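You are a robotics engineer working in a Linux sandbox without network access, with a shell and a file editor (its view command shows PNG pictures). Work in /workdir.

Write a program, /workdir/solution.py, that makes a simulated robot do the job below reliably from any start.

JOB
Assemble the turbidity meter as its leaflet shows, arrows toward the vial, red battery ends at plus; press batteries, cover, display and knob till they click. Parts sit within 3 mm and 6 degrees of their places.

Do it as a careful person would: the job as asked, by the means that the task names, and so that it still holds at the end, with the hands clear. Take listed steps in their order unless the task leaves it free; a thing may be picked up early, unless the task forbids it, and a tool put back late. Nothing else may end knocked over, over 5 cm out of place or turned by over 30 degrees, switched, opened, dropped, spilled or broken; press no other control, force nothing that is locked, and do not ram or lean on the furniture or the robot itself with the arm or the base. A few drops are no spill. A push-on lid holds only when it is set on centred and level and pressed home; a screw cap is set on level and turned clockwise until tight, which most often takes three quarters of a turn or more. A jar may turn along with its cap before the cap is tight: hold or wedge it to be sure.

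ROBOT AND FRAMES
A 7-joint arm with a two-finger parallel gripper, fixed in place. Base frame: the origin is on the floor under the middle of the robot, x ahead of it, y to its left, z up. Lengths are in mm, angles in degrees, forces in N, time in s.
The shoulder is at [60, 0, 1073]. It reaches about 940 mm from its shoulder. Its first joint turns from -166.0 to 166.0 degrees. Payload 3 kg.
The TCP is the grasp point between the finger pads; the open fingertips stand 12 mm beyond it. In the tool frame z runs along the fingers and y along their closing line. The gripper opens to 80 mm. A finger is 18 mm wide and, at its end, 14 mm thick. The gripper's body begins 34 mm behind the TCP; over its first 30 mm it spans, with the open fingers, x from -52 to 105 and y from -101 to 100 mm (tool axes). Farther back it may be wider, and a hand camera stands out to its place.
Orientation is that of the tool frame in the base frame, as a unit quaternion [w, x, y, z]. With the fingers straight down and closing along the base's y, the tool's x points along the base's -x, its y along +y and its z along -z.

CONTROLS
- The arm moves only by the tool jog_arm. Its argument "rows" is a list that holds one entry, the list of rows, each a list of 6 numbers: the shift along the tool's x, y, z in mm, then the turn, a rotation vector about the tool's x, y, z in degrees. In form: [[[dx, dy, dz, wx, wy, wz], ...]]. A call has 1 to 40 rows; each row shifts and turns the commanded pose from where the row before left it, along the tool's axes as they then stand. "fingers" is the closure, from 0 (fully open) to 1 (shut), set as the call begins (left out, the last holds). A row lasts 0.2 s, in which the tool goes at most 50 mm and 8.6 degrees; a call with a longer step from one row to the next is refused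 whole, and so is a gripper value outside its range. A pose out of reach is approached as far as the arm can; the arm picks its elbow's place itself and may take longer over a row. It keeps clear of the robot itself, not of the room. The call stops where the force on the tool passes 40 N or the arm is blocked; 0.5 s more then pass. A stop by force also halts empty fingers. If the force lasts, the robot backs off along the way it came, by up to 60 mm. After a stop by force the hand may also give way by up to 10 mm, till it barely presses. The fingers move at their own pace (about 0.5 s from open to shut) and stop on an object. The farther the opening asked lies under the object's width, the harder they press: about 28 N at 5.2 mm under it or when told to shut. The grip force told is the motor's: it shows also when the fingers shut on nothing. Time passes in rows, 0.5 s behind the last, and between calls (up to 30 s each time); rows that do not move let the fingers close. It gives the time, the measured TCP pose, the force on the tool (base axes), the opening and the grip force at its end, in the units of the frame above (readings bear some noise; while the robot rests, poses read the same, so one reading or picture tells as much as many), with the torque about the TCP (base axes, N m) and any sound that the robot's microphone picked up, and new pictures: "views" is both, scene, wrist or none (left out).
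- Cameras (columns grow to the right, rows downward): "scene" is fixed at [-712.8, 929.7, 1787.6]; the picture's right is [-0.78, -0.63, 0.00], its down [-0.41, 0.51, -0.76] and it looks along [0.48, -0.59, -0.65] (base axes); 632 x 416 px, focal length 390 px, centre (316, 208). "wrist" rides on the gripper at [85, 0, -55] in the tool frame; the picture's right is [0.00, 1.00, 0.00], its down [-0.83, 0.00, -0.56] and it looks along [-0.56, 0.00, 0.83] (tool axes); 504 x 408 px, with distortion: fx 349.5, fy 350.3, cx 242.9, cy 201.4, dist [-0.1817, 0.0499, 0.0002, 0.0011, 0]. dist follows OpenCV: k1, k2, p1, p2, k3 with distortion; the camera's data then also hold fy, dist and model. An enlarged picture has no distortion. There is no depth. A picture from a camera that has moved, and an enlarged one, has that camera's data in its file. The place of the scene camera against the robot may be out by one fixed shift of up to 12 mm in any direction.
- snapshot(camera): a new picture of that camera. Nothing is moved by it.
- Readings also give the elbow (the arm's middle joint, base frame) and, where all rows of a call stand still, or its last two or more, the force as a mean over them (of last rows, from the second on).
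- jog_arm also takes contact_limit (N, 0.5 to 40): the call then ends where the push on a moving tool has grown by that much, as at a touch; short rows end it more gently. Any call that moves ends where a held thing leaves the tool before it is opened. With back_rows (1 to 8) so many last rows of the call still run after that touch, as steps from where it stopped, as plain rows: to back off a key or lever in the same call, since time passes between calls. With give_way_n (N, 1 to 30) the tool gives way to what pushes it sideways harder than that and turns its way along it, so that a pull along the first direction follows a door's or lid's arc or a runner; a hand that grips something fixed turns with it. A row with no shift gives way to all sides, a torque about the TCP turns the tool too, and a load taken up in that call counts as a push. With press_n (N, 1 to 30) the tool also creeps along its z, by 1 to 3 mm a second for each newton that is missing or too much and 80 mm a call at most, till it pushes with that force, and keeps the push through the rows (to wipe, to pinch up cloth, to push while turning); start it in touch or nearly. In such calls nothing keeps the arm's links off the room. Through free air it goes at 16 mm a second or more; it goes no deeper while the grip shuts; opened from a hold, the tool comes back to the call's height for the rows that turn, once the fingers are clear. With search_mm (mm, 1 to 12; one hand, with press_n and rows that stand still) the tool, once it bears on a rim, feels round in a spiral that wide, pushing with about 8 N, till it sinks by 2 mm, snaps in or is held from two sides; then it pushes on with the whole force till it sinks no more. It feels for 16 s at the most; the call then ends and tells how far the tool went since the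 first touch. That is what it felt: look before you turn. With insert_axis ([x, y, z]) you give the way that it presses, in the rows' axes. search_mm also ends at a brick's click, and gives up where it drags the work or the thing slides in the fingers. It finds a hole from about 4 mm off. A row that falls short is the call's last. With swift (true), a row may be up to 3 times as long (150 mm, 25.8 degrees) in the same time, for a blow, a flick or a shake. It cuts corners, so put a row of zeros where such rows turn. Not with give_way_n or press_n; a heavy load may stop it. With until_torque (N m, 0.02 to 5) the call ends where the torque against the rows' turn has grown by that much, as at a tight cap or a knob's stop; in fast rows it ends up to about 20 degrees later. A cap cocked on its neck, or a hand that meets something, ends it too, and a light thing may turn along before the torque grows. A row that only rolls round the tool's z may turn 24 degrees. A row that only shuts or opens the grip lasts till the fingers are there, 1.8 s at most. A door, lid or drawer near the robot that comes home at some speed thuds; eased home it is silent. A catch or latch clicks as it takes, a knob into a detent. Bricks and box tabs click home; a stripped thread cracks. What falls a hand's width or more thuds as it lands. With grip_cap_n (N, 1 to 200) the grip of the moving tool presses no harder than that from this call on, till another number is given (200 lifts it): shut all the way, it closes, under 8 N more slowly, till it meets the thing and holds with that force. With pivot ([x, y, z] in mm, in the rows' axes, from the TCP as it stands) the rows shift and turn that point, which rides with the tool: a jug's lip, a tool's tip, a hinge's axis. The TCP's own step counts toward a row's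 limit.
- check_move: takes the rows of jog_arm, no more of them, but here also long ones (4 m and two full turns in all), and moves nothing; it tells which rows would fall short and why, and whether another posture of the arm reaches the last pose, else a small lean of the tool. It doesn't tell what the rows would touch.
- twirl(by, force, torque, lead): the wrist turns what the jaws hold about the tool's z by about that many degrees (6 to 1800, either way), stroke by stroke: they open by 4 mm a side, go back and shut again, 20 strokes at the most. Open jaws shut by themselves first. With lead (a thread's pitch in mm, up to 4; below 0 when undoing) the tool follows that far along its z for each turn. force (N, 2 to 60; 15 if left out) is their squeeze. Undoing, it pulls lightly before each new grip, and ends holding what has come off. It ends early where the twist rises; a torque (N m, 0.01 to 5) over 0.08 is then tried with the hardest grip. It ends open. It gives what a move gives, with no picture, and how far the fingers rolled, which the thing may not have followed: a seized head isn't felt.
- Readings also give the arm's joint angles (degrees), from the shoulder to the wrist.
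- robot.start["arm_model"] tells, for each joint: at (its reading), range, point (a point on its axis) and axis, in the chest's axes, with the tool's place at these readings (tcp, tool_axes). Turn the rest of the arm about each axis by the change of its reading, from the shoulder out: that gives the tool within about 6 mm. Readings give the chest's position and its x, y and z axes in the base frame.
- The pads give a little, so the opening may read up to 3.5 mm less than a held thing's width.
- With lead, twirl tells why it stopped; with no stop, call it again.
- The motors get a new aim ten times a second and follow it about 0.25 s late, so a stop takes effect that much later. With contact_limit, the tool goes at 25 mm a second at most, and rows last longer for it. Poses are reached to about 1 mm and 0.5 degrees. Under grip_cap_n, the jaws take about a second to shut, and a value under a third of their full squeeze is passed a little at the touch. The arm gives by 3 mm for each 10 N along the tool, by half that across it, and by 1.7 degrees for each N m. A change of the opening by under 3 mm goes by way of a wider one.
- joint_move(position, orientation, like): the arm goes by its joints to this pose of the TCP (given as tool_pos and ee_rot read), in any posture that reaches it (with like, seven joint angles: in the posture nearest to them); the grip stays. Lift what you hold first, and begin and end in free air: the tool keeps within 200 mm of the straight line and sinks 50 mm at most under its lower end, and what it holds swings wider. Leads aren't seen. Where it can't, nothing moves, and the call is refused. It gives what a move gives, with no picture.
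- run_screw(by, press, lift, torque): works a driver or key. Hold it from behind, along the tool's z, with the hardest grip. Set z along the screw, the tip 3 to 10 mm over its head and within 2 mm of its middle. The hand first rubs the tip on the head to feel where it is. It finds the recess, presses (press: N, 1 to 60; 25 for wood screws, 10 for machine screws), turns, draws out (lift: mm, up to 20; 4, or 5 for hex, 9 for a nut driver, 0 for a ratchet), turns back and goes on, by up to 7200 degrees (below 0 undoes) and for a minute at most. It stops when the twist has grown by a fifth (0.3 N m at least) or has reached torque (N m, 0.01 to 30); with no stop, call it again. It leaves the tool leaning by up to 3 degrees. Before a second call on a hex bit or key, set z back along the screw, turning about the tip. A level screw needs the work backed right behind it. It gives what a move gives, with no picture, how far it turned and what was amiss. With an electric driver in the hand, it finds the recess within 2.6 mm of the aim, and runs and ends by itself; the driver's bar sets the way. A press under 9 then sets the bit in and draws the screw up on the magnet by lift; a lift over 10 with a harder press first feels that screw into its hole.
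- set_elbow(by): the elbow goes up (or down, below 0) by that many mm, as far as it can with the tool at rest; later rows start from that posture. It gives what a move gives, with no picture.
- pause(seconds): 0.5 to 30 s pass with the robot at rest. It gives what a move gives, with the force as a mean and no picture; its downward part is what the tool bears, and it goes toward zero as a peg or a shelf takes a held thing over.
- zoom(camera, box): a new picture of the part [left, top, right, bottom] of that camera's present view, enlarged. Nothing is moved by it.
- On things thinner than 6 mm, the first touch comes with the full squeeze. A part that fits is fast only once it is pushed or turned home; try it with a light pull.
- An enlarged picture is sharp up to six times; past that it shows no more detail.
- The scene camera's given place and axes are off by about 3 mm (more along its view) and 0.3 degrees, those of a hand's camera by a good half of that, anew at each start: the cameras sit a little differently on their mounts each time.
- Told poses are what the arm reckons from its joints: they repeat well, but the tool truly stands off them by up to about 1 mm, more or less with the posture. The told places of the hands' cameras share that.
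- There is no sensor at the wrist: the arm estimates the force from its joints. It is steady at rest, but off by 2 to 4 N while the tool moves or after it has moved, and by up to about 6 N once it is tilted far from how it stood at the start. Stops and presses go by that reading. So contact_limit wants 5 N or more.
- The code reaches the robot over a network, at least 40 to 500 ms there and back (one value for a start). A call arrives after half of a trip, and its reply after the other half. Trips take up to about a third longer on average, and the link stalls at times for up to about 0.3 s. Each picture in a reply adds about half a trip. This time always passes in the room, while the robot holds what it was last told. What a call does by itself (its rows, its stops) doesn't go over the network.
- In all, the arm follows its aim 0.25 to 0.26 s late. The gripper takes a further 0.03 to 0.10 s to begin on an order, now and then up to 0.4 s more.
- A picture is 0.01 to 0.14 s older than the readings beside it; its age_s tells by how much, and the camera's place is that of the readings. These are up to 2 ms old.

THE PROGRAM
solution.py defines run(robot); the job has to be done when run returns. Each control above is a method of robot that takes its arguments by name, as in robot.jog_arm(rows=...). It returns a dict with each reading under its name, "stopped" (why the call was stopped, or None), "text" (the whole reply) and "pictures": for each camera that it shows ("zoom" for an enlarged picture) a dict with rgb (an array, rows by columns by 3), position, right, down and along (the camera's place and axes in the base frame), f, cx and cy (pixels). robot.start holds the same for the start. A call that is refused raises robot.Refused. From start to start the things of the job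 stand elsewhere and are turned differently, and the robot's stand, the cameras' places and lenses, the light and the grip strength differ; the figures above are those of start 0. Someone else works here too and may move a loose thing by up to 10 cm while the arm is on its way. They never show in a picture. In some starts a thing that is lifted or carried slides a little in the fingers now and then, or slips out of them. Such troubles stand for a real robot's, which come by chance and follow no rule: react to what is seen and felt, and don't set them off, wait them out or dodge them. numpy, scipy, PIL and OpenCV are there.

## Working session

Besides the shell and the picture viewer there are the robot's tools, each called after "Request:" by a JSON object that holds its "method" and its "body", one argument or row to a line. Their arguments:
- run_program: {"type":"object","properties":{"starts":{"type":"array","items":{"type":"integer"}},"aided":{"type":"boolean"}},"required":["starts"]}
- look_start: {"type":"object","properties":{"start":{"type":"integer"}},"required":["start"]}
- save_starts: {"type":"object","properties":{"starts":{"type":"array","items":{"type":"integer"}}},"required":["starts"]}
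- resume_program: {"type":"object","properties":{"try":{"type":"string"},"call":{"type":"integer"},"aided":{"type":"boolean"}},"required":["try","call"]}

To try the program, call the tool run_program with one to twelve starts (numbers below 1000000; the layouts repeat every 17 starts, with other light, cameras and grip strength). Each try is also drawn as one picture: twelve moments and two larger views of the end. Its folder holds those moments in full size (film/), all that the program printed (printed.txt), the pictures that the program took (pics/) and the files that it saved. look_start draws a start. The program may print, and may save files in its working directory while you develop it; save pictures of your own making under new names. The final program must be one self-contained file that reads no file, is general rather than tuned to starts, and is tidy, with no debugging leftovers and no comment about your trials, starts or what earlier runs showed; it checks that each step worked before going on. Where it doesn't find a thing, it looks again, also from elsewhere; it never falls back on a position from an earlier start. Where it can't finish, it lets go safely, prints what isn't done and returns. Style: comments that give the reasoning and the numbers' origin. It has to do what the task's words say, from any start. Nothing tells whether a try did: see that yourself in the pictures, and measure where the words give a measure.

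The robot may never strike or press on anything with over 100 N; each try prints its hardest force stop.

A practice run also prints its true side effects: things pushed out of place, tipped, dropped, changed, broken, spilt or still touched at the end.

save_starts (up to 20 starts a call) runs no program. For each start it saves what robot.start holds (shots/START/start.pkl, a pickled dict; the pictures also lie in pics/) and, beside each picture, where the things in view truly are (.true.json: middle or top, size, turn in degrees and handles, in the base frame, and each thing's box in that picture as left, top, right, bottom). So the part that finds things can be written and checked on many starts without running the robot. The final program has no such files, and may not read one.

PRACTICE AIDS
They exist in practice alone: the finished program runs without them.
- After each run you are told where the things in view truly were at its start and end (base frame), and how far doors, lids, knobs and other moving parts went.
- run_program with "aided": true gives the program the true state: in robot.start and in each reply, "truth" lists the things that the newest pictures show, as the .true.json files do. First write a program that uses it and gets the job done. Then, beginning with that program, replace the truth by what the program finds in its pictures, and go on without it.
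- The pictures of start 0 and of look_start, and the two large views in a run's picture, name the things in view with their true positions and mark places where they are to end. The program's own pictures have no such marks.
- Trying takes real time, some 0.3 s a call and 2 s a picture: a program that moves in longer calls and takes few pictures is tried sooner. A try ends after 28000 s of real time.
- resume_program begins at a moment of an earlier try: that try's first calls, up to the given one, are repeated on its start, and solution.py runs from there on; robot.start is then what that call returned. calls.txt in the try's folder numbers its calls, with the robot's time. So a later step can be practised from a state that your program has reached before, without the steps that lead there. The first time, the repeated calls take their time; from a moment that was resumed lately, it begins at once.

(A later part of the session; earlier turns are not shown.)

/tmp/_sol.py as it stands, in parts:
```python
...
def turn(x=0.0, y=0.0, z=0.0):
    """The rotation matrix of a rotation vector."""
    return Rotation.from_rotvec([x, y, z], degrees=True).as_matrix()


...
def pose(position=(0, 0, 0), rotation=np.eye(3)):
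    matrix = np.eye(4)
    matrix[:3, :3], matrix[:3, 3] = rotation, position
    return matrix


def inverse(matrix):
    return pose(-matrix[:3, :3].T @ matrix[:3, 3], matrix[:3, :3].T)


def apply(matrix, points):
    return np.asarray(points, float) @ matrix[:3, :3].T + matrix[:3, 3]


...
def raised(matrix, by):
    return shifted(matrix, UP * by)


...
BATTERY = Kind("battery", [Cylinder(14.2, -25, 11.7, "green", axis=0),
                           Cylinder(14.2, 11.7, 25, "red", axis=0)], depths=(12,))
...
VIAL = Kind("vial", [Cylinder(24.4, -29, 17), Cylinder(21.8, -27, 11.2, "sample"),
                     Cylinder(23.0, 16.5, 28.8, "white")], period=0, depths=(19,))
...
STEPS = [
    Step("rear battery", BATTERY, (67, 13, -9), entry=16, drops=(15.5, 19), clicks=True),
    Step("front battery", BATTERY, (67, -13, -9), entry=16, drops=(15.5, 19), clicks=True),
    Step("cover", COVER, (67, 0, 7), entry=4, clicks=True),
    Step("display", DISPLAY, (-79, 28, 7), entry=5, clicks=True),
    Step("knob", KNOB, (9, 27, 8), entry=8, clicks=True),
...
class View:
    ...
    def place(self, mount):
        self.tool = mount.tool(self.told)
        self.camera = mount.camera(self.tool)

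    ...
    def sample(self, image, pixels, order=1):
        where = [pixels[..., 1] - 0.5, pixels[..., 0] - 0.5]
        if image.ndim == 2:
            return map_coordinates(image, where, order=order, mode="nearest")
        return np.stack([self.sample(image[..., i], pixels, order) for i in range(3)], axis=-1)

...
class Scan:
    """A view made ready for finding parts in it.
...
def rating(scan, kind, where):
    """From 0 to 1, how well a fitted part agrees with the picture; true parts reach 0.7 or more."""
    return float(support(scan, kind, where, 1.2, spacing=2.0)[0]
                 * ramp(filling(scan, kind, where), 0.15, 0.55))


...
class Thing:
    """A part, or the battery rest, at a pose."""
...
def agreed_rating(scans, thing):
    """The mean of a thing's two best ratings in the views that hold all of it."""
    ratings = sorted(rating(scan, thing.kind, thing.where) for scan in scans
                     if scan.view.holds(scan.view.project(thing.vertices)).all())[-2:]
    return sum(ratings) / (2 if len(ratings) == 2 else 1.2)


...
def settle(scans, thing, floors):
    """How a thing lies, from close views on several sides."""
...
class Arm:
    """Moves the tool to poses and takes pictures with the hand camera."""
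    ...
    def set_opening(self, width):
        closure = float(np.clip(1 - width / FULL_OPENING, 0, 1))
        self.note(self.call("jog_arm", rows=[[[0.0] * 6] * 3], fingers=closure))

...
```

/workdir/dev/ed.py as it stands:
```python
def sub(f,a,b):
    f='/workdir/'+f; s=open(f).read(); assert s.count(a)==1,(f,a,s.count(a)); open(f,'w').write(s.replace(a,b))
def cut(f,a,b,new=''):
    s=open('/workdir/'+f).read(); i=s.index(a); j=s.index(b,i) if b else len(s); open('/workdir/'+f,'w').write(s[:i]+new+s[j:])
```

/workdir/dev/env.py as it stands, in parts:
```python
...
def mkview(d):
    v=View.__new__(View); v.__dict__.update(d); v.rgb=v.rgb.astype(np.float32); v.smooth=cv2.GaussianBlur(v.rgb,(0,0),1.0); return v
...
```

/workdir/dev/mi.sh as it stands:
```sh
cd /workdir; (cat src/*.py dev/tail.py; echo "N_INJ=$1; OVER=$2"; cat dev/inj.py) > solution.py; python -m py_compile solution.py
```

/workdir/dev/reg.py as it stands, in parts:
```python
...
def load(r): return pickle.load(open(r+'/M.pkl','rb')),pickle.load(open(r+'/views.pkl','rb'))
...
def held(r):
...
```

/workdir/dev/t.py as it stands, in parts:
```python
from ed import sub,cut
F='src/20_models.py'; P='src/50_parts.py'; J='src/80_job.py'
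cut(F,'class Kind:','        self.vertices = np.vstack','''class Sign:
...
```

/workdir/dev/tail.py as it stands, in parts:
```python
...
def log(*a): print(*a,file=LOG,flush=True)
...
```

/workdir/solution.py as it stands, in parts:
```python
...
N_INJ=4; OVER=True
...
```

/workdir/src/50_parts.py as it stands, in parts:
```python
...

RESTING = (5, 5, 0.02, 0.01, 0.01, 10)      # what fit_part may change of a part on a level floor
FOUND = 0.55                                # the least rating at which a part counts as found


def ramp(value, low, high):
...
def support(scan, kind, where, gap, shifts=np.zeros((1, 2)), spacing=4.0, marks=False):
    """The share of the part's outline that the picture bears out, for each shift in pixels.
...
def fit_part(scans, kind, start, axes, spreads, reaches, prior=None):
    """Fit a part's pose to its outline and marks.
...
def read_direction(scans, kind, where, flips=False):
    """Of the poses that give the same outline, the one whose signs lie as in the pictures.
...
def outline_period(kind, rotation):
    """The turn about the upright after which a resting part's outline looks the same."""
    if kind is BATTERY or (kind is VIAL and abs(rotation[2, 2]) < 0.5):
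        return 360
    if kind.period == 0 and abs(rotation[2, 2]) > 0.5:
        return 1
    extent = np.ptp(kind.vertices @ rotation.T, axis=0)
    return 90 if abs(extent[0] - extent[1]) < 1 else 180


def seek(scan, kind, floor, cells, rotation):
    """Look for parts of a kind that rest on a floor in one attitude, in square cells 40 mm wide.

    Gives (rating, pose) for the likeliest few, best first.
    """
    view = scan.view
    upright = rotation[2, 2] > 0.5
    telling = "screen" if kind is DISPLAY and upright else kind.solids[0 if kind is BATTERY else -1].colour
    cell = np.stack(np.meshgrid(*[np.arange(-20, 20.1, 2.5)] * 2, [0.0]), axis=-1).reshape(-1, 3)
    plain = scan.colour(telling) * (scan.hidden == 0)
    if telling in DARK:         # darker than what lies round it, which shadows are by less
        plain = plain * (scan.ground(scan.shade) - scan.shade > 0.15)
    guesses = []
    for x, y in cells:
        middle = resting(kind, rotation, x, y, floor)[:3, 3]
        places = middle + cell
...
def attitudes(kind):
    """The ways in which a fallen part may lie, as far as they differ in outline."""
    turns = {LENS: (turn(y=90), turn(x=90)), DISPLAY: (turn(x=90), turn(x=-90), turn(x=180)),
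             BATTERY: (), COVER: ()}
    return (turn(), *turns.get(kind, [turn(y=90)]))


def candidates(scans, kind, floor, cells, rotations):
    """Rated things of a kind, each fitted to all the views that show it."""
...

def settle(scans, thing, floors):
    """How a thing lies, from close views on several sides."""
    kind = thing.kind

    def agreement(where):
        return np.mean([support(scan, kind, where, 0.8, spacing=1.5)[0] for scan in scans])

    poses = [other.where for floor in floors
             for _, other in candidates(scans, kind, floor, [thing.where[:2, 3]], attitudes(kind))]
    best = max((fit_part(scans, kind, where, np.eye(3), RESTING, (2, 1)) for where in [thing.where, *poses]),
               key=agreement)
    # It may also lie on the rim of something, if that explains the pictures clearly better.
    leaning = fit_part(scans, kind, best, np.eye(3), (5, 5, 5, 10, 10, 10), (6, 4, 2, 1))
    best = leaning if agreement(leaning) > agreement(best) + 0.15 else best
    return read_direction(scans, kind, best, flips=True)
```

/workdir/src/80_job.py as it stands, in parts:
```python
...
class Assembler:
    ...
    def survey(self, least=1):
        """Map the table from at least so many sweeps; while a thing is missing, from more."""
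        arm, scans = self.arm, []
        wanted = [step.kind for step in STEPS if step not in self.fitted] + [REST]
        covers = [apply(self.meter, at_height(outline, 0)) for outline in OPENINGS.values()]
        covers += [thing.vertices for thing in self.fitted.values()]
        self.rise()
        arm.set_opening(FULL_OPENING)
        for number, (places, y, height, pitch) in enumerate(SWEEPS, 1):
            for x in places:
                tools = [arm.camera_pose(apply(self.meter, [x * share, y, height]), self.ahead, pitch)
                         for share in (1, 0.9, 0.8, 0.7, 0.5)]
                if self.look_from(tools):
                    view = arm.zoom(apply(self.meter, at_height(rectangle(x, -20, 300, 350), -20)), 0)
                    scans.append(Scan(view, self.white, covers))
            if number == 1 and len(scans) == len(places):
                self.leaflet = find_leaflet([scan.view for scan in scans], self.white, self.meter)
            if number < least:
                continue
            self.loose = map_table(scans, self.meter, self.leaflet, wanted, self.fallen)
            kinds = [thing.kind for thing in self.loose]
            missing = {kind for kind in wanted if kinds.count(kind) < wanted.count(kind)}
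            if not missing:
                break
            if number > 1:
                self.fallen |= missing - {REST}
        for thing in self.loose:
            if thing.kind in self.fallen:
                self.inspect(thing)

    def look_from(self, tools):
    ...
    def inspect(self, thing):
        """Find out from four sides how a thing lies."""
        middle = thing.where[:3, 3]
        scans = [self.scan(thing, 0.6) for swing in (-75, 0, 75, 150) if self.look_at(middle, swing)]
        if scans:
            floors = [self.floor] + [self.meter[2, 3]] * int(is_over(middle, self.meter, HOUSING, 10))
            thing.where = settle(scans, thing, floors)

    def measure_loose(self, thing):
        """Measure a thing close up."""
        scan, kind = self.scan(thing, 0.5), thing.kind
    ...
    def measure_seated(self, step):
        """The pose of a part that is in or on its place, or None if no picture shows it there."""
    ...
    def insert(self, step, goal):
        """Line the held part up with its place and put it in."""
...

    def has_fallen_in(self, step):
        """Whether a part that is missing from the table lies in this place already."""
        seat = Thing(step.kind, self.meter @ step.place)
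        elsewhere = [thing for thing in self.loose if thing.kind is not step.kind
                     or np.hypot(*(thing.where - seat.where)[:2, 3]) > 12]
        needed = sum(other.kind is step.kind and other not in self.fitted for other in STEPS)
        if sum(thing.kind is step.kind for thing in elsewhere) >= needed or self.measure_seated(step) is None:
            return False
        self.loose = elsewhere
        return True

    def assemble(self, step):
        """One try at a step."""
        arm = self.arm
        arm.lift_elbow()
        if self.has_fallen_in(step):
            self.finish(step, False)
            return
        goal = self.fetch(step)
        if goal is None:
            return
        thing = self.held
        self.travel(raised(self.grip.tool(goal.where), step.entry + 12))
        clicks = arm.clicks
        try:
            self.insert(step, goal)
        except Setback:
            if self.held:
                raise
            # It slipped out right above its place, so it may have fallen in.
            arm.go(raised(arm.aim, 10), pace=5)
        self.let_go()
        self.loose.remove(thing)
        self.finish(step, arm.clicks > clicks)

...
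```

View /workdir/runs/020_start122/film.png

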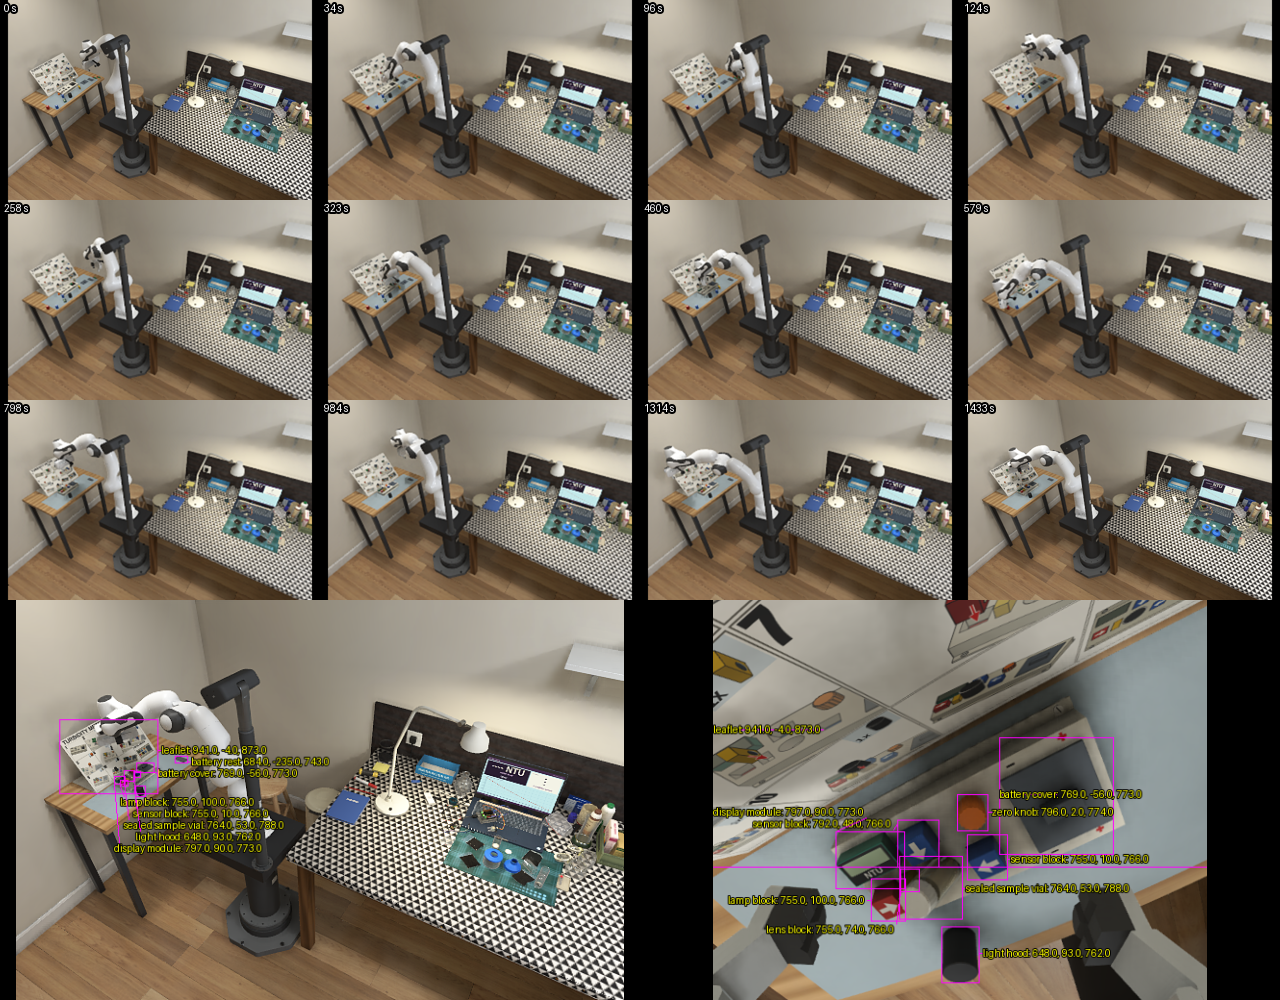

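```bash
cd /workdir; cat dev/sv.py dev/ed.py dev/sum.py dev/se.py; ls dev; python dev/sum.py 020 | cut -c1-220 | grep -v start12[23] | head -90
```

```text
# sv.py run cols scale pattern
import sys,pickle,cv2,numpy as np,re
vs=pickle.load(open('/workdir/runs/%s/views.pkl'%sys.argv[1],'rb')); cols=int(sys.argv[2]); sc=float(sys.argv[3]); pat=sys.argv[4]
o=[]
for i,(t,d) in enumerate(vs):
    if re.search(pat,'%d %s'%(i,t)):
        a=cv2.resize(d['rgb'][::-1,::-1,::-1],(int(504*sc),int(408*sc)),interpolation=cv2.INTER_AREA).copy()
        cv2.putText(a,'%d %s'%(i,t),(3,a.shape[0]-5),0,0.42,(0,255,255),1);o.append(a)
while len(o)%cols:o.append(o[0]*0)
cv2.imwrite('/workdir/dev/v.png',np.vstack([np.hstack(o[i:i+cols]) for i in range(0,len(o),cols)]))
def sub(f,a,b):
    f='/workdir/'+f; s=open(f).read(); assert s.count(a)==1,(f,a,s.count(a)); open(f,'w').write(s.replace(a,b))
def cut(f,a,b,new=''):
    s=open('/workdir/'+f).read(); i=s.index(a); j=s.index(b,i) if b else len(s); open('/workdir/'+f,'w').write(s[:i]+new+s[j:])
# sum.py RUNPREFIX : the unusual lines of each log
import sys,glob,re
for r in [r for p in sys.argv[1:] for r in sorted(glob.glob('/workdir/runs/%s*'%p))]:
    L=open(r+'/log.txt').read().split('\n'); o=[]; step=''
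    for i,l in enumerate(L):
        if l.startswith('====='): step=l[6:]
        m=re.search(r'err \[ *(\S+) +(\S+) +(\S+) *\]',l)
        if l.startswith(('!!',' MISSED','Traceback',' inspect',' pressed False',' seated None')) or 'passed its limit' in l or 'blocked' in l or 'thud' in l or 'search_mm' in l or 'would fall short' in l or (l.startswith('calib') and 'False' in l): o.append('%d %s: %s'%(i+1,step,re.sub(r' +',' ',l)[:150] if not l.startswith('   ') else re.sub(r' +',' ',l)[:60]+' ... '+l[-110:]))
        elif m and l.startswith((' hover',' held',' last')) and max(abs(float(x)) for x in m.groups())>2.6: o.append('%d %s: %s'%(i+1,step,re.sub(r' +',' ',l)[:130]))
        elif l.startswith(' last') and float(l.split()[2])<0.55: o.append('%d %s: %s'%(i+1,step,l[:20]))
    print('##',r[14:],'asides',sum('ASIDE' in l for l in L),'presses',sum(l.startswith(' pressed') for l in L),*['\n  '+x for x in o])
from env import *
r='/workdir/runs/'+sys.argv[1]; (M,white,L),V=pickle.load(open(r+'/M.pkl','rb')),pickle.load(open(r+'/views.pkl','rb'))
covers=[apply(M,at_height(o,0)) for o in OPENINGS.values()]; i0=[t for t,d in V].index('survey')
sc=[Scan(mkview(d),white,covers) for t,d in V[i0:i0+5]]
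f=map_table(sc,M,L,[s.kind for s in STEPS]+[REST],())
for th in f: print(th.kind.name,apply(inverse(M),th.where[:3,3]).round(),['%.2f/%.2f/%.2f'%(support(s,th.kind,th.where,1.2,spacing=2)[0],support(s,th.kind,th.where,2.0,spacing=2)[0],filling(s,th.kind,th.where)) for s in sc if s.view.holds(s.view.project(th.vertices)).all()])
print([(round(s,2),t.kind.name,apply(inverse(M),t.where[:3,3]).round()) for s,t in map_table.all if t not in f and s>.45])
ims=[]
for s in sc[1:5]:
    im=cv2.resize(s.view.rgb,None,fx=1.5,fy=1.5)
    for th in f: draw(im,s.view,th.kind,th.where,(255,0,255),1.5)
    ims.append(im[::-1,::-1])
show(tile(ims,2))
cal.py
cal10.pkl
cal9.pkl
col.pkl
col.py
drop.py
e11.pkl
ed.py
env.py
exp0.py
exp1.py
geo.py
geo2.py
hl.py
inj.py
lay.pkl
lf.py
lg.py
lib0.py
look.py
m1.png
m2.png
meters.pkl
mi.sh
mk.sh
mont.py
ov.py
reg.py
se.py
seat.py
sim.py
sl.py
st.py
sum.py
surv.pkl
sv.py
t.py
tail.py
tip.py
v.png
v1.png
vi.py
vs.py
## 020_start120 asides 2 presses 3 
  30 rear battery: !! INJECT battery [ 67. -47. 51.] 
  32 rear battery: !! SETBACK in assemble the robot refused jog_arm (row 1 steps farther than a row can; nothing moved) 
  45 rear battery:  inspect battery #24 [258, -152, -19] z axis [ 0. -0. 1.] err [-0.06 -1.66 -0.12] yaw 0 tilt 27 
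  50 rear battery:  inspect battery #28 [310, -91, -19] z axis [0. 0. 1.] err [-0.87 -0.49 -0.11] yaw 0 tilt 9 
  142 display:  last #48 0.00 err [ 67.78 -71.73 -0.24] yaw -1 tilt 0 
  143 display: !! SETBACK in move_aside the sensor block has moved 
  155 display:  inspect sensor block #57 [-202, -150, -8] z axis [-0. 0. 1.] err [ 0.71 -0.15 -0.21] yaw 0 tilt 0 
  160 display:  inspect sensor block #61 [-227, 21, -8] z axis [ 0. -0. 1.] err [ 0.33 0.09 -0.23] yaw -0 tilt 0 
  221 lens: !! INJECT lens block [-64. -46. 71.] 
  225 lens: !! SETBACK in assemble the lens block is not in the fingers 
  237 lens:  inspect sensor block #85 [-202, -150, -8] z axis [0. 0. 1.] err [ 0.7 -0.13 -0.22] yaw -0 tilt 0 
  242 lens:  inspect sensor block #89 [-227, 21, -8] z axis [0. 0. 1.] err [ 0.27 0.15 -0.18] yaw 0 tilt 0 
  247 lens:  inspect lens block #93 [-50, -105, -13] z axis [-0.52 -0.85 -0. ] err [ 0.23 -0.3 -0.24] yaw 179 tilt 90 
  355 through sensor: !! INJECT sensor block [ -0. -14. 45.] 
  359 through sensor: !! SETBACK in assemble the sensor block is not in the fingers 
  377 through sensor:  MISSED [('sensor block', [-1.0, -14.0, 0.0], 0)] 
  393 vial: !! INJECT vial [-37. -46. 88.] 
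  397 vial: !! SETBACK in assemble the vial is not in the fingers 
  409 vial:  inspect vial #146 [-37, -45, 29] z axis [0. 0. 1.] err [ 0.51 -0.08 -0.24] yaw 0 tilt 0
## 020_start121 asides 6 presses 3 
  31 rear battery: !! INJECT battery [ 67. -41. 50.] 
  35 rear battery: !! SETBACK in assemble the battery is not in the fingers 
  47 rear battery:  inspect battery #25 [100, -74, -19] z axis [-0. 0. 1.] err [-1.06 0.99 -0.17] yaw 1 tilt 134 
  52 rear battery:  inspect battery #29 [317, -91, -19] z axis [0. 0. 1.] err [-0.43 -1.4 -0.2 ] yaw 0 tilt 9 
  218 knob:  220 r3 {'press_n': 20, 'search_mm': 3.5} 373.4 [420.1, 563. ... opped in row 3: it sank and bears again, or is held from two sides; the commanded pose is now the measured one 
  234 lens: !! INJECT lens block [-64. -46. 71.] 
  238 lens: !! SETBACK in assemble the lens block is not in the fingers 
  250 lens:  inspect lens block #79 [-64, -16, 13] z axis [ 0.7 0.71 -0. ] err [0.61 0.62 4.67] yaw 1 tilt 134 
  262 lens:  hover lens block #84 [0.69 0.47 0. ] err [1.31 1.09 4.67] yaw 0 tilt 134 
  264 lens:  last #85 0.67 err [1.31 1.09 4.67] yaw 0 tilt 134 
  268 lens:  held #86 [0. 0. 0.] [0. 0. 0.] err [1.31 1.09 4.67] yaw 0 tilt 134 
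  271 lens:  held #87 [0. 0. 0.] [0. 0. 0.] err [-1.91 -1.11 4.67] yaw -0 tilt 134 
  397 through sensor: !! INJECT sensor block [ -0. -14. 46.] 
  399 through sensor: !! SETBACK in assemble the robot refused jog_arm (row 1 steps farther than a row can; nothing moved) 
  412 through sensor:  inspect sensor block #125 [-269, 31, -8] z axis [ 0. -0. 1.] err [-0.52 -0.11 -0.33] yaw 0 tilt 0 
  451 vial: !! INJECT vial [-37. -47. 87.] 
  455 vial: !! SETBACK in assemble the vial is not in the fingers 
  467 vial:  inspect vial #143 [-3, -154, -14] z axis [-0.99 0.1 -0. ] err [-0.05 -0.42 -0.13] yaw 0 tilt 91
  30 rear battery: !! INJECT battery [67. 12. 39.] 
  34 rear battery: !! SETBACK in assemble the battery is not in the fingers 
  55 rear battery:  inspect battery #33 [292, -106, -19] z axis [0. 0. 1.] err [-0.98 -0.14 -0.01] yaw -0 tilt 9 
  57 rear battery:  MISSED [('green battery', [67.0, 13.0, -3.0], 9)] 
  177 knob:  last #60 0.46 err [ 
  221 lens: !! INJECT lens block [-64. -46. 71.] 
  225 lens: !! SETBACK in assemble the lens block is not in the fingers 
  237 lens:  inspect lens block #80 [-64, -43, 18] z axis [-0. 0. 1.] err [ 0.09 -0.12 -0.14] yaw 180 tilt 0 
  319 through sensor: !! INJECT sensor block [ 0. -46. 71.] 
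  323 through sensor: !! SETBACK in assemble the sensor block is not in the fingers 
  335 through sensor:  inspect sensor block #110 [-19, -21, 11] z axis [ 0.98 0.22 -0. ] err [ 0.23 0.06 -0.1 ] yaw 1 tilt 90 
  389 vial: !! INJECT vial [-37. -14. 63.] 
  393 vial: !! SETBACK in assemble the vial is not in the fingers 
  405 vial:  inspect vial #132 [-75, 75, 29] z axis [ 0. -0. 1.] err [80.09 33.07 6.85] yaw 0 tilt 26 
  407 vial:  MISSED [('sealed sample vial', [-42.0, -5.0, 22.0], 26)] 
  413 vial: !! SETBACK in measure_loose the vial is not where it was 
  430 vial:  inspect vial #147 [-28, 68, 3] z axis [-0. -0. 1.] err [ 72.83 -13.78 -19.14] yaw 0 tilt 26 
  432 vial:  MISSED [('sealed sample vial', [-42.0, -5.0, 22.0], 26)] 
  437 vial: !! SETBACK in measure_loose the vial is not where it was 
  454 vial:  inspect vial #162 [-21, 78, -14] z axis [ 0.5 -0.87 -0. ] err [ 83.04 -20.76 -35.95] yaw 0 tilt 26 
  456 vial:  MISSED [('sealed sample vial', [-42.0, -5.0, 22.0], 26)] 
  461 vial: !! SETBACK in assemble no grip on the vial is clear 
  478 vial:  inspect vial #176 [3, 78, 3] z axis [-0. 0. 1.] err [ 82.79 -44.54 -19.14] yaw 0 tilt 26 
  480 vial:  MISSED [('sealed sample vial', [-42.0, -5.0, 22.0], 26)] 
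  485 vial: !! SETBACK in measure_loose the vial is not where it was 
  502 vial:  inspect vial #191 [79, 55, -14] z axis [-0. 1. -0.] err [ 60.08 -120.87 -35.95] yaw 0 tilt 26 
  504 vial:  MISSED [('sealed sample vial', [-42.0, -5.0, 22.0], 26)] 
  510 vial: !! SETBACK in measure_loose the vial is not where it was 
  527 vial:  inspect vial #206 [3, 77, 3] z axis [-0. 0. 1.] err [ 81.68 -44.74 -19.14] yaw 0 tilt 26 
  529 vial:  MISSED [('sealed sample vial', [-42.0, -5.0, 22.0], 26)] 
  534 vial: !! SETBACK in measure_loose the vial is not where it was 
  551 vial:  inspect vial #221 [2, 82, -14] z axis [ 0.69 -0.73 -0. ] err [ 87.03 -43.34 -35.95] yaw 0 tilt 26 
  553 vial:  MISSED [('sealed sample vial', [-42.0, -5.0, 22.0], 26)] 
  557 vial: !! SETBACK in assemble no grip on the vial is clear
  31 rear battery: !! INJECT battery [67. 12. 39.] 
  35 rear battery: !! SETBACK in assemble the battery is not in the fingers 
  56 rear battery:  inspect battery #34 [332, 13, -19] z axis [0. 0. 1.] err [-0.11 -0.85 -0.76] yaw 0 tilt 9 
  58 rear battery:  MISSED [('green battery', [67.0, 13.0, -2.0], 9)] 
  217 lens: !! INJECT lens block [-64. -46. 71.] 
  221 lens: !! SETBACK in assemble the lens block is not in the fingers 
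  233 lens:  inspect lens block #81 [-45, -148, -20] z axis [-0.57 0.82 0. ] err [ 0.32 -0.35 -0.88] yaw -41 tilt 90 
  354 through sensor: !! INJECT sensor block [ 0. -46. 71.] 
  358 through sensor: !! SETBACK in assemble the sensor block is not in the fingers 
  370 through sensor:  inspect sensor block #119 [0, -73, -8] z axis [-0. -0. 1.] err [ 0.69 -0.44 -0.87] yaw 0 tilt 0 
  408 vial: !! INJECT vial [-37. -14. 63.] 
  412 vial: !! SETBACK in assemble the vial is not in the fingers 
  424 vial:  inspect vial #137 [98, 21, -14] z axis [0.71 0.71 0. ] err [120.83 -71.69 -22.68] yaw 0 tilt 0 
  426 vial:  MISSED [('sealed sample vial', [-38.0, -14.0, 9.0], 0)] 
  430 vial: !! SETBACK in assemble no grip on the vial is clear 
  447 vial:  inspect vial #151 [-12, 80, 3] z axis [0. 0. 1.] err [85.14 48.17 -5.9 ] yaw 0 tilt 0 
  449 vial:  MISSED [('sealed sample vial', [-38.0, -14.0, 9.0], 0)] 
```

```bash
cd /workdir/dev; cat env.py tip.py; cat > ins.py <<'E'
# ins.py RUN... : redo the close inspections and rate the outcome
from env import *
import re,ast,glob
KN={k.name:k for k in [s.kind for s in STEPS]}
for r in [r for p in sys.argv[1:] for r in sorted(glob.glob('/workdir/runs/%s*'%p))]:
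    (M,white,L),V=pickle.load(open(r+'/M.pkl','rb')),pickle.load(open(r+'/views.pkl','rb')); prev=-1
    for l in open(r+'/log.txt'):
        m=re.match(r' inspect (.*) #(\d+) (\[.*?\]) z axis \[(.*?)\] err \[(.*?)\]',l)
        if not m: continue
        kind=KN[m[1]]; n=int(m[2]); idx=[i for i in range(max(n-3,prev+1),n+1) if V[i][0].startswith('inspect')]; prev=n
        err=np.linalg.norm([float(x) for x in m[5].split()]); p=apply(M,ast.literal_eval(m[3]))
        scans=[Scan(mkview(V[i][1]),white) for i in idx]
        th=Thing(kind,pose(p)); t=time.time()
        th.where=settle(scans,th,[M[2,3]-26,M[2,3]])
        print(r[14:],kind.name[:6],n,'err %.0f'%err,'moved %.0f'%np.linalg.norm(th.where[:3,3]-p),'agreed %.2f'%agreed_rating(scans,th),['%.2f'%rating(s,kind,th.where) for s in scans],'%.1fs'%(time.time()-t),flush=True)
E
export OMP_NUM_THREADS=1; timeout 550 python ins.py 020
```

```text
import glob,pickle,sys,json,os,time
sys.path.insert(0,'/workdir/dev')
_src=''.join(open(f).read() for f in sorted(glob.glob('/workdir/src/*.py')))
open('/tmp/_sol.py','w').write(_src)
exec(compile(_src,'/tmp/_sol.py','exec'))
np.set_printoptions(precision=2,suppress=True,linewidth=200)
def rpose(r):
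    q=r['ee_rot']; return pose(r['tool_pos'],Rotation.from_quat([*q[1:],q[0]]).as_matrix())
def survey(i):
    d='/workdir/runs/%s_start%d/'%('005' if i<9 else '006',i)
    rs=[pickle.load(open(d+'o%d.pkl'%k,'rb')) for k in range(4)]
    tr={}
    for r in rs:
        for t in r['truth']: tr[t['name'],tuple(t['centre'])]=t
    st=pickle.load(open('/workdir/shots/%d/start.pkl'%i,'rb'))
    mt=Mount([rpose(st)],[told_pose(st['pictures']['wrist'])])
    vs=[View(r['pictures']['wrist'],mt,r['opening']) for r in rs]
    M,off=pickle.load(open('/workdir/dev/meters.pkl','rb'))[i][:2]
    M=shifted(M,-mt.shift); M[2,3]=766
    M,off,e,n=fit_meter(vs,M,(5,5,.3,2,2,.2),(6,3,2))
    mt.offset=off
    for v in vs: v.place(mt)
    return vs,list(tr.values()),M
def show(im,f='/workdir/dev/v.png'): cv2.imwrite(f,np.ascontiguousarray(np.clip(im,0,255).astype(np.uint8)[...,::-1]))
def tile(ims,cols):
    ims=list(ims)
    while len(ims)%cols: ims.append(ims[0]*0)
    return np.vstack([np.hstack(ims[i:i+cols]) for i in range(0,len(ims),cols)])
KN={'lamp block':LAMP,'sensor block':SENSOR,'lens block':LENS,'sealed sample vial':VIAL,'light hood':HOOD,'green battery':BATTERY,'battery cover':COVER,'display module':DISPLAY,'zero knob':KNOB,'battery rest':REST}
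def mkview(d):
    v=View.__new__(View); v.__dict__.update(d); v.rgb=v.rgb.astype(np.float32); v.smooth=cv2.GaussianBlur(v.rgb,(0,0),1.0); return v
def draw(im,view,kind,T,col=(0,255,0),s=1):
    for c,_,px,n in outline(view,kind,T,1.5,True):
        for u,v in px*s:
            if 0<=u<im.shape[1] and 0<=v<im.shape[0]: im[int(v),int(u)]=col
def housing_pts(M): return apply(M,Box((0,0,-12.5),(*HOUSING,25)).vertices)
from env import *
import env
from multiprocessing import Pool
cv2.setNumThreads(1)
r='/workdir/runs/017_start9'; (M,white,L),V=pickle.load(open(r+'/M.pkl','rb')),pickle.load(open(r+'/views.pkl','rb'))
def close(name):
    ds=[d for t,d in V if t.startswith('look '+name)]; t=ds[0]['target']; k=KN[name]
    sc=[Scan(mkview(d),white) for d in ds]; t0=time.time()
    th=Thing(k,resting(k,turn(),t['centre'][0]+5,t['centre'][1]-4,740))
    w=settle(sc,th,[740]); f=w@pose(rotation=turn(x=180))
    ims=[]
    for s in sc:
        im=cv2.resize(s.view.rgb,None,fx=.5,fy=.5,interpolation=cv2.INTER_AREA); draw(im,s.view,k,w,(255,0,255),.5); ims.append(im[::-1,::-1])
    print(name,'err',w[:3,3]-t['centre'],'z',w[:3,2],'rating',np.array([rating(s,k,w) for s in sc]),'ev',np.array([sum(evidence(s,g,w) for g in k.signs) for s in sc]),np.array([sum(evidence(s,g,f) for g in k.signs) for s in sc]),'%.0fs'%(time.time()-t0))
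    return ims
def wide(n):
    ds=[d for t,d in V if t=='survey'][-14:][:n]; covers=[apply(M,at_height(o,0)) for o in OPENINGS.values()]; t0=time.time()
    f=map_table([Scan(mkview(d),white,covers) for d in ds],M,L,[s.kind for s in STEPS]+[REST],{s.kind for s in STEPS})
    T=[t for d in ds for t in d['truth'] if t['name'] in KN]
    def e(th): t=min([t for t in T if KN[t['name']] is th.kind],key=lambda t:np.linalg.norm(th.where[:3,3]-t['centre'])); return np.linalg.norm(th.where[:3,3]-t['centre']),t['tilt']
    print(n,'%.0fs'%(time.time()-t0),[(th.kind.name[:4],'%.2f'%[s for s,t in map_table.all if t is th][0],'e%.0f t%d'%e(th),'%.0f'%angle_between(th.where[:3,2],UP)) for th in f])
    print('  false',sorted([('%.2f'%s,th.kind.name[:4],*apply(inverse(M),th.where[:3,3]).round().astype(int).tolist()) for s,th in map_table.all if e(th)[0]>15 and s>.45])[::-1][:12])
if __name__=='__main__':
    with Pool(2) as P:
        if 'c' in sys.argv[1]: show(tile(sum(P.map(close,['sensor block','lens block','sealed sample vial','light hood','display module','zero knob']),[]),6))
        if 'w' in sys.argv[1]: P.map(wide,(5,10))
020_start120 batter 24 err 2 moved 1 agreed 0.92 ['0.94', '0.84', '0.91', '0.80'] 1.4s
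020_start120 batter 28 err 1 moved 0 agreed 0.92 ['0.82', '0.92', '0.92', '0.89'] 1.5s
020_start120 sensor 57 err 1 moved 1 agreed 1.00 ['1.00', '1.00', '0.93', '0.98'] 2.8s
020_start120 sensor 61 err 0 moved 0 agreed 1.00 ['0.97', '0.99', '1.00', '1.00'] 3.0s
020_start120 sensor 85 err 1 moved 1 agreed 0.99 ['0.99', '1.00', '0.94', '0.98'] 2.7s
020_start120 sensor 89 err 0 moved 0 agreed 1.00 ['0.97', '0.99', '0.99', '1.00'] 2.9s
020_start120 lens b 93 err 0 moved 0 agreed 1.00 ['1.00', '0.87', '1.00', '1.00'] 2.8s
020_start120 vial 146 err 1 moved 0 agreed 0.93 ['0.90', '0.83', '0.84', '0.96'] 4.3s
020_start121 batter 25 err 1 moved 0 agreed 0.92 ['0.89', '0.90', '0.93', '0.84'] 1.5s
020_start121 batter 29 err 1 moved 0 agreed 0.81 ['0.71', '0.79', '0.55', '0.84'] 1.3s
020_start121 lens b 79 err 5 moved 2 agreed 0.55 ['0.44', '0.52', '0.44', '0.58'] 3.4s
020_start121 sensor 125 err 1 moved 0 agreed 1.00 ['1.00', '1.00', '1.00', '1.00'] 2.8s
020_start121 vial 143 err 0 moved 0 agreed 0.93 ['0.93', '0.93', '0.73', '0.61'] 2.6s
020_start122 batter 33 err 1 moved 0 agreed 0.92 ['0.93', '0.80', '0.73', '0.91'] 1.4s
020_start122 lens b 80 err 0 moved 0 agreed 1.00 ['1.00', '1.00', '1.00', '0.93'] 3.2s
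020_start122 sensor 110 err 0 moved 0 agreed 1.00 ['1.00', '0.80', '1.00', '0.98'] 3.3s
020_start122 vial 132 err 87 moved 13 agreed 0.18 ['0.43', '0.35', '0.28', '0.21'] 3.9s
020_start122 vial 147 err 77 moved 22 agreed 0.42 ['0.46', '0.32', '0.38', '0.22'] 4.0s
020_start122 vial 162 err 93 moved 15 agreed 0.45 ['0.47', '0.10', '0.43', '0.25'] 4.6s
020_start122 vial 176 err 96 moved 0 agreed 0.41 ['0.38', '0.28', '0.44', '0.25'] 3.5s
020_start122 vial 191 err 140 moved 27 agreed 0.34 ['0.20', '0.23', '0.34', '0.33'] 3.4s
020_start122 vial 206 err 95 moved 21 agreed 0.49 ['0.48', '0.49', '0.36', '0.18'] 4.0s
020_start122 vial 221 err 104 moved 1 agreed 0.36 ['0.49', '0.20', '0.24', '0.23'] 3.8s
020_start123 batter 34 err 1 moved 1 agreed 0.87 ['0.75', '0.90', '0.66', '0.84'] 1.5s
020_start123 lens b 81 err 1 moved 0 agreed 1.00 ['1.00', '1.00', '1.00', '1.00'] 2.8s
020_start123 sensor 119 err 1 moved 0 agreed 0.98 ['0.97', '1.00', '0.75', '0.80'] 2.5s
020_start123 vial 137 err 142 moved 48 agreed 0.32 ['0.02', '0.43', '0.21', '0.17'] 3.0s
020_start123 vial 151 err 98 moved 25 agreed 0.43 ['0.29', '0.23', '0.35', '0.52'] 4.0s
020_start123 vial 166 err 114 moved 28 agreed 0.44 ['0.32', '0.56', '0.32', '0.07'] 4.3s
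020_start123 vial 180 err 115 moved 33 agreed 0.39 ['0.37', '0.40', '0.36', '0.20'] 4.1s
020_start123 vial 194 err 105 moved 16 agreed 0.40 ['0.25', '0.21', '0.37', '0.42'] 3.7s
020_start123 vial 209 err 115 moved 29 agreed 0.45 ['0.33', '0.32', '0.40', '0.50'] 4.6s
020_start123 vial 223 err 111 moved 35 agreed 0.44 ['0.41', '0.26', '0.24', '0.48'] 4.3s
020_start124 batter 24 err 1 moved 0 agreed 0.95 ['0.93', '0.85', '0.93', '0.97'] 1.6s
020_start124 batter 28 err 1 moved 0 agreed 0.94 ['0.97', '0.84', '0.84', '0.90'] 1.4s
020_start124 lens b 78 err 1 moved 1 agreed 1.00 ['1.00', '1.00', '0.53', '1.00'] 2.4s
020_start124 vial 135 err 0 moved 1 agreed 0.92 ['0.77', '0.99', '0.81', '0.85'] 3.0s
020_start125 batter 33 err 2 moved 0 agreed 0.81 ['0.78', '0.79', '0.56', '0.83'] 1.4s
020_start125 lens b 80 err 1 moved 0 agreed 1.00 ['1.00', '0.74', '1.00', '0.99'] 2.9s
020_start125 sensor 122 err 1 moved 0 agreed 1.00 ['0.98', '1.00', '0.99', '1.00'] 3.1s
020_start125 vial 140 err 1 moved 0 agreed 0.93 ['0.95', '0.88', '0.90', '0.91'] 2.8s
```

```bash
cd /workdir/dev; cat > /tmp/e.py <<'E'
import sys; sys.path.insert(0,'/workdir/dev')
from ed import *
P='src/50_parts.py'; J='src/80_job.py'
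sub(P,'''RESTING = (5, 5, 0.02, 0.01, 0.01, 10)      # what fit_part may change of a part on a level floor
''','''RESTING = (5, 5, 0.02, 0.01, 0.01, 10)      # what fit_part may change of a part on a level floor
LEANING = (5, 5, 5, 10, 10, 10)             # and of one that leans on a rim or in a socket
LEANS = [turn(y=tilt) for tilt in (-20, 20, 45, 70)] + [turn(x=tilt) for tilt in (20, 45, 70)]
''')
sub(P,'''    if kind is BATTERY or (kind is VIAL and abs(rotation[2, 2]) < 0.5):
        return 360
''','''    leans = np.abs(rotation[2]).max() < 0.99
    if leans or kind is BATTERY or (kind is VIAL and abs(rotation[2, 2]) < 0.5):
        return 360
''')
sub(P,"upright = rotation[2, 2] > 0.5\n","upright = rotation[2, 2] > 0.99\n")
cut(P,'def settle(',None,'''def settle(scans, thing, floors):
    """How a thing lies, from close views on several sides."""
    kind = thing.kind

    def agreement(where):
        return np.mean([support(scan, kind, where, 0.8, spacing=1.5)[0] for scan in scans])

    def best_fit(start, rotations, spreads, reaches):
        rated = [candidate for floor in floors
                 for candidate in candidates(scans, kind, floor, [thing.where[:2, 3]], rotations)]
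        poses = [start] + [other.where for _, other in sorted(rated, key=lambda item: -item[0])[:10]]
        return max((fit_part(scans, kind, where, np.eye(3), spreads, reaches) for where in poses), key=agreement)

    best = best_fit(thing.where, attitudes(kind), RESTING, (2, 1))
    # It is taken to lean on something only if that explains the pictures clearly better.
    if agreement(best) < 0.8:
        leaning = best_fit(best, LEANS, LEANING, (8, 6, 4, 2, 1))
        best = leaning if agreement(leaning) > agreement(best) + 0.15 else best
    return read_direction(scans, kind, best, flips=True)
''')
sub(J,'''        for thing in self.loose:
            if thing.kind in self.fallen:
                self.inspect(thing)
''','''        for thing in [thing for thing in self.loose if thing.kind in self.fallen]:
            self.inspect(thing)
''')
sub(J,'''        """Find out from four sides how a thing lies."""''','''        """Find out from four sides how a loose thing lies; forget it if it is not there."""''')
sub(J,'''            thing.where = settle(scans, thing, floors)
''','''            thing.where = settle(scans, thing, floors)
            if agreed_rating(scans, thing) < FOUND:
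                self.loose.remove(thing)
''')
cut(J,'    def has_fallen_in(','    def assemble(','''    def has_fallen_in(self, step):
        """Whether a part that is missing from the table lies in its place already.

        If it is stuck aslant there instead, it is added to the loose things.
        """
        seat = self.meter @ step.place
        elsewhere = [thing for thing in self.loose if thing.kind is not step.kind
                     or np.hypot(*(thing.where - seat)[:2, 3]) > 12]
        needed = sum(other.kind is step.kind and other not in self.fitted for other in STEPS)
        if sum(thing.kind is step.kind for thing in elsewhere) >= needed:
            return False
        if self.measure_seated(step) is not None:
            self.loose = elsewhere
            return True
        if len(elsewhere) == len(self.loose):
            self.loose.append(Thing(step.kind, raised(seat, step.entry)))
            self.inspect(self.loose[-1])
        return False

''')
E
python /tmp/e.py; export OMP_NUM_THREADS=1; sed -i "s/'moved %.0f'%np.linalg.norm(th.where\[:3,3\]-p),/'moved %.0f'%np.linalg.norm(th.where[:3,3]-p),'tilt %.0f'%angle_between(th.where[:3,2],UP),/" ins.py; (timeout 560 python ins.py 020_start121 020_start123 > /tmp/a.txt &  timeout 560 python ins.py 020_start122 020_start125 > /tmp/b.txt; wait); cat /tmp/a.txt /tmp/b.txt
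```

```text
020_start121 batter 25 err 1 moved 0 tilt 0 agreed 0.92 ['0.89', '0.90', '0.93', '0.84'] 6.7s
020_start121 batter 29 err 1 moved 0 tilt 0 agreed 0.81 ['0.71', '0.79', '0.55', '0.84'] 4.9s
020_start121 lens b 79 err 5 moved 4 tilt 134 agreed 0.95 ['0.83', '1.00', '0.82', '0.91'] 5.5s
020_start121 sensor 125 err 1 moved 0 tilt 0 agreed 1.00 ['1.00', '1.00', '1.00', '1.00'] 1.3s
020_start121 vial 143 err 0 moved 0 tilt 90 agreed 0.93 ['0.93', '0.93', '0.73', '0.61'] 7.0s
020_start123 batter 34 err 1 moved 1 tilt 0 agreed 0.87 ['0.75', '0.90', '0.66', '0.84'] 6.4s
020_start123 lens b 81 err 1 moved 0 tilt 90 agreed 1.00 ['1.00', '1.00', '1.00', '1.00'] 1.7s
020_start123 sensor 119 err 1 moved 0 tilt 0 agreed 0.98 ['0.97', '1.00', '0.75', '0.80'] 1.8s
020_start123 vial 137 err 142 moved 48 tilt 0 agreed 0.32 ['0.02', '0.43', '0.21', '0.17'] 11.9s
020_start123 vial 151 err 98 moved 25 tilt 90 agreed 0.43 ['0.29', '0.23', '0.35', '0.52'] 13.2s
020_start123 vial 166 err 114 moved 28 tilt 90 agreed 0.44 ['0.32', '0.56', '0.32', '0.07'] 13.8s
020_start123 vial 180 err 115 moved 33 tilt 90 agreed 0.39 ['0.37', '0.40', '0.36', '0.20'] 16.6s
020_start123 vial 194 err 105 moved 16 tilt 90 agreed 0.40 ['0.25', '0.21', '0.37', '0.42'] 17.3s
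020_start123 vial 209 err 115 moved 29 tilt 90 agreed 0.45 ['0.33', '0.32', '0.40', '0.50'] 16.9s
020_start123 vial 223 err 111 moved 35 tilt 90 agreed 0.44 ['0.41', '0.26', '0.24', '0.48'] 16.7s
020_start122 batter 33 err 1 moved 0 tilt 0 agreed 0.92 ['0.93', '0.80', '0.73', '0.91'] 6.3s
020_start122 lens b 80 err 0 moved 0 tilt 0 agreed 1.00 ['1.00', '1.00', '1.00', '0.93'] 1.5s
020_start122 sensor 110 err 0 moved 0 tilt 90 agreed 1.00 ['1.00', '0.80', '1.00', '0.98'] 1.5s
020_start122 vial 132 err 87 moved 24 tilt 0 agreed 0.31 ['0.41', '0.24', '0.41', '0.22'] 9.4s
020_start122 vial 147 err 77 moved 22 tilt 90 agreed 0.42 ['0.46', '0.32', '0.38', '0.22'] 10.5s
020_start122 vial 162 err 93 moved 15 tilt 90 agreed 0.45 ['0.47', '0.10', '0.43', '0.25'] 15.2s
020_start122 vial 176 err 96 moved 0 tilt 0 agreed 0.41 ['0.38', '0.28', '0.44', '0.25'] 13.6s
020_start122 vial 191 err 140 moved 27 tilt 90 agreed 0.34 ['0.20', '0.23', '0.34', '0.33'] 12.3s
020_start122 vial 206 err 95 moved 21 tilt 90 agreed 0.49 ['0.48', '0.49', '0.36', '0.18'] 16.3s
020_start122 vial 221 err 104 moved 1 tilt 90 agreed 0.36 ['0.49', '0.20', '0.24', '0.23'] 19.8s
020_start125 batter 33 err 2 moved 0 tilt 0 agreed 0.81 ['0.78', '0.79', '0.56', '0.83'] 7.9s
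020_start125 lens b 80 err 1 moved 0 tilt 90 agreed 1.00 ['1.00', '0.74', '1.00', '0.99'] 2.2s
020_start125 sensor 122 err 1 moved 0 tilt 0 agreed 1.00 ['0.98', '1.00', '0.99', '1.00'] 2.5s
020_start125 vial 140 err 1 moved 0 tilt 87 agreed 0.93 ['0.94', '0.88', '0.90', '0.91'] 13.0s
```

```bash
cd /workdir; grep -A12 'inspect vial' runs/020_start125/log.txt | cut -c1-200 | grep -v '^   '; cat > dev/inj.py <<'E'


# ---- dev only: injected slips
import random
_jog=Arm.jog; INJ=dict(left=N_INJ,rng=None,seen=None)
def _injected(self,poses,**o):
    s=A[0]
    if INJ['rng'] is None:
        INJ['rng']=random.Random(int(np.asarray(self.robot.start['pictures']['wrist']['rgb']).sum())); INJ['steps']=INJ['rng'].sample(range(11),N_INJ)
    n=len(s.fitted)
    if s.held and not o and len(poses)>10 and n in INJ['steps']:
        loc=[apply(inverse(s.meter),p[:3,3]) for p in poses]
        ks=[k for k in range(3,len(poses)-2) if (np.hypot(*(loc[k]-STEPS[n].place[:3,3])[:2])<22 if OVER==2 else abs(loc[k][0])<120 and abs(loc[k][1])<62) or not OVER]
        if ks:
            INJ['steps'].remove(n); k=INJ['rng'].choice(ks); log('!! INJECT',s.held.kind.name,loc[k].round())
            if _jog(self,poses[:k+1]): _jog(self,poses[k+1:k+3],fingers=1-(self.opening+5)/80); self.set_opening(0)
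            return False
    return _jog(self,poses,**o)
Arm.jog=_injected
E
sh dev/mi.sh 6 2
```

```text
 inspect vial #140 [226, -25, -11] z axis [-0.86 -0.5   0.05] err [-0.26  1.3   0.16] yaw 0 tilt 86
survey 3 [('vial', 226, -25, -11), ('hood', 279, 50, -4), ('batt', 246, -87, -23)] leaflet [-74.19  64.63 -22.99]
===== vial
 ASIDE vial
 plan vial [226, -25, -11] w 24 o 36 cost 2.5+3.7 yaw 30->120 lean 25->62 drop 0 [   0. -130.    3.] up 1.0
 hover vial #141 [ 0.15  0.12 -0.  ] err [-0.11  1.42  0.16] yaw 0 tilt 86
 last #142 0.86 err [-0.11  1.42  0.16] yaw 0 tilt 86
 seen [ 0.26 -0.01 -0.  ] 0.7
```

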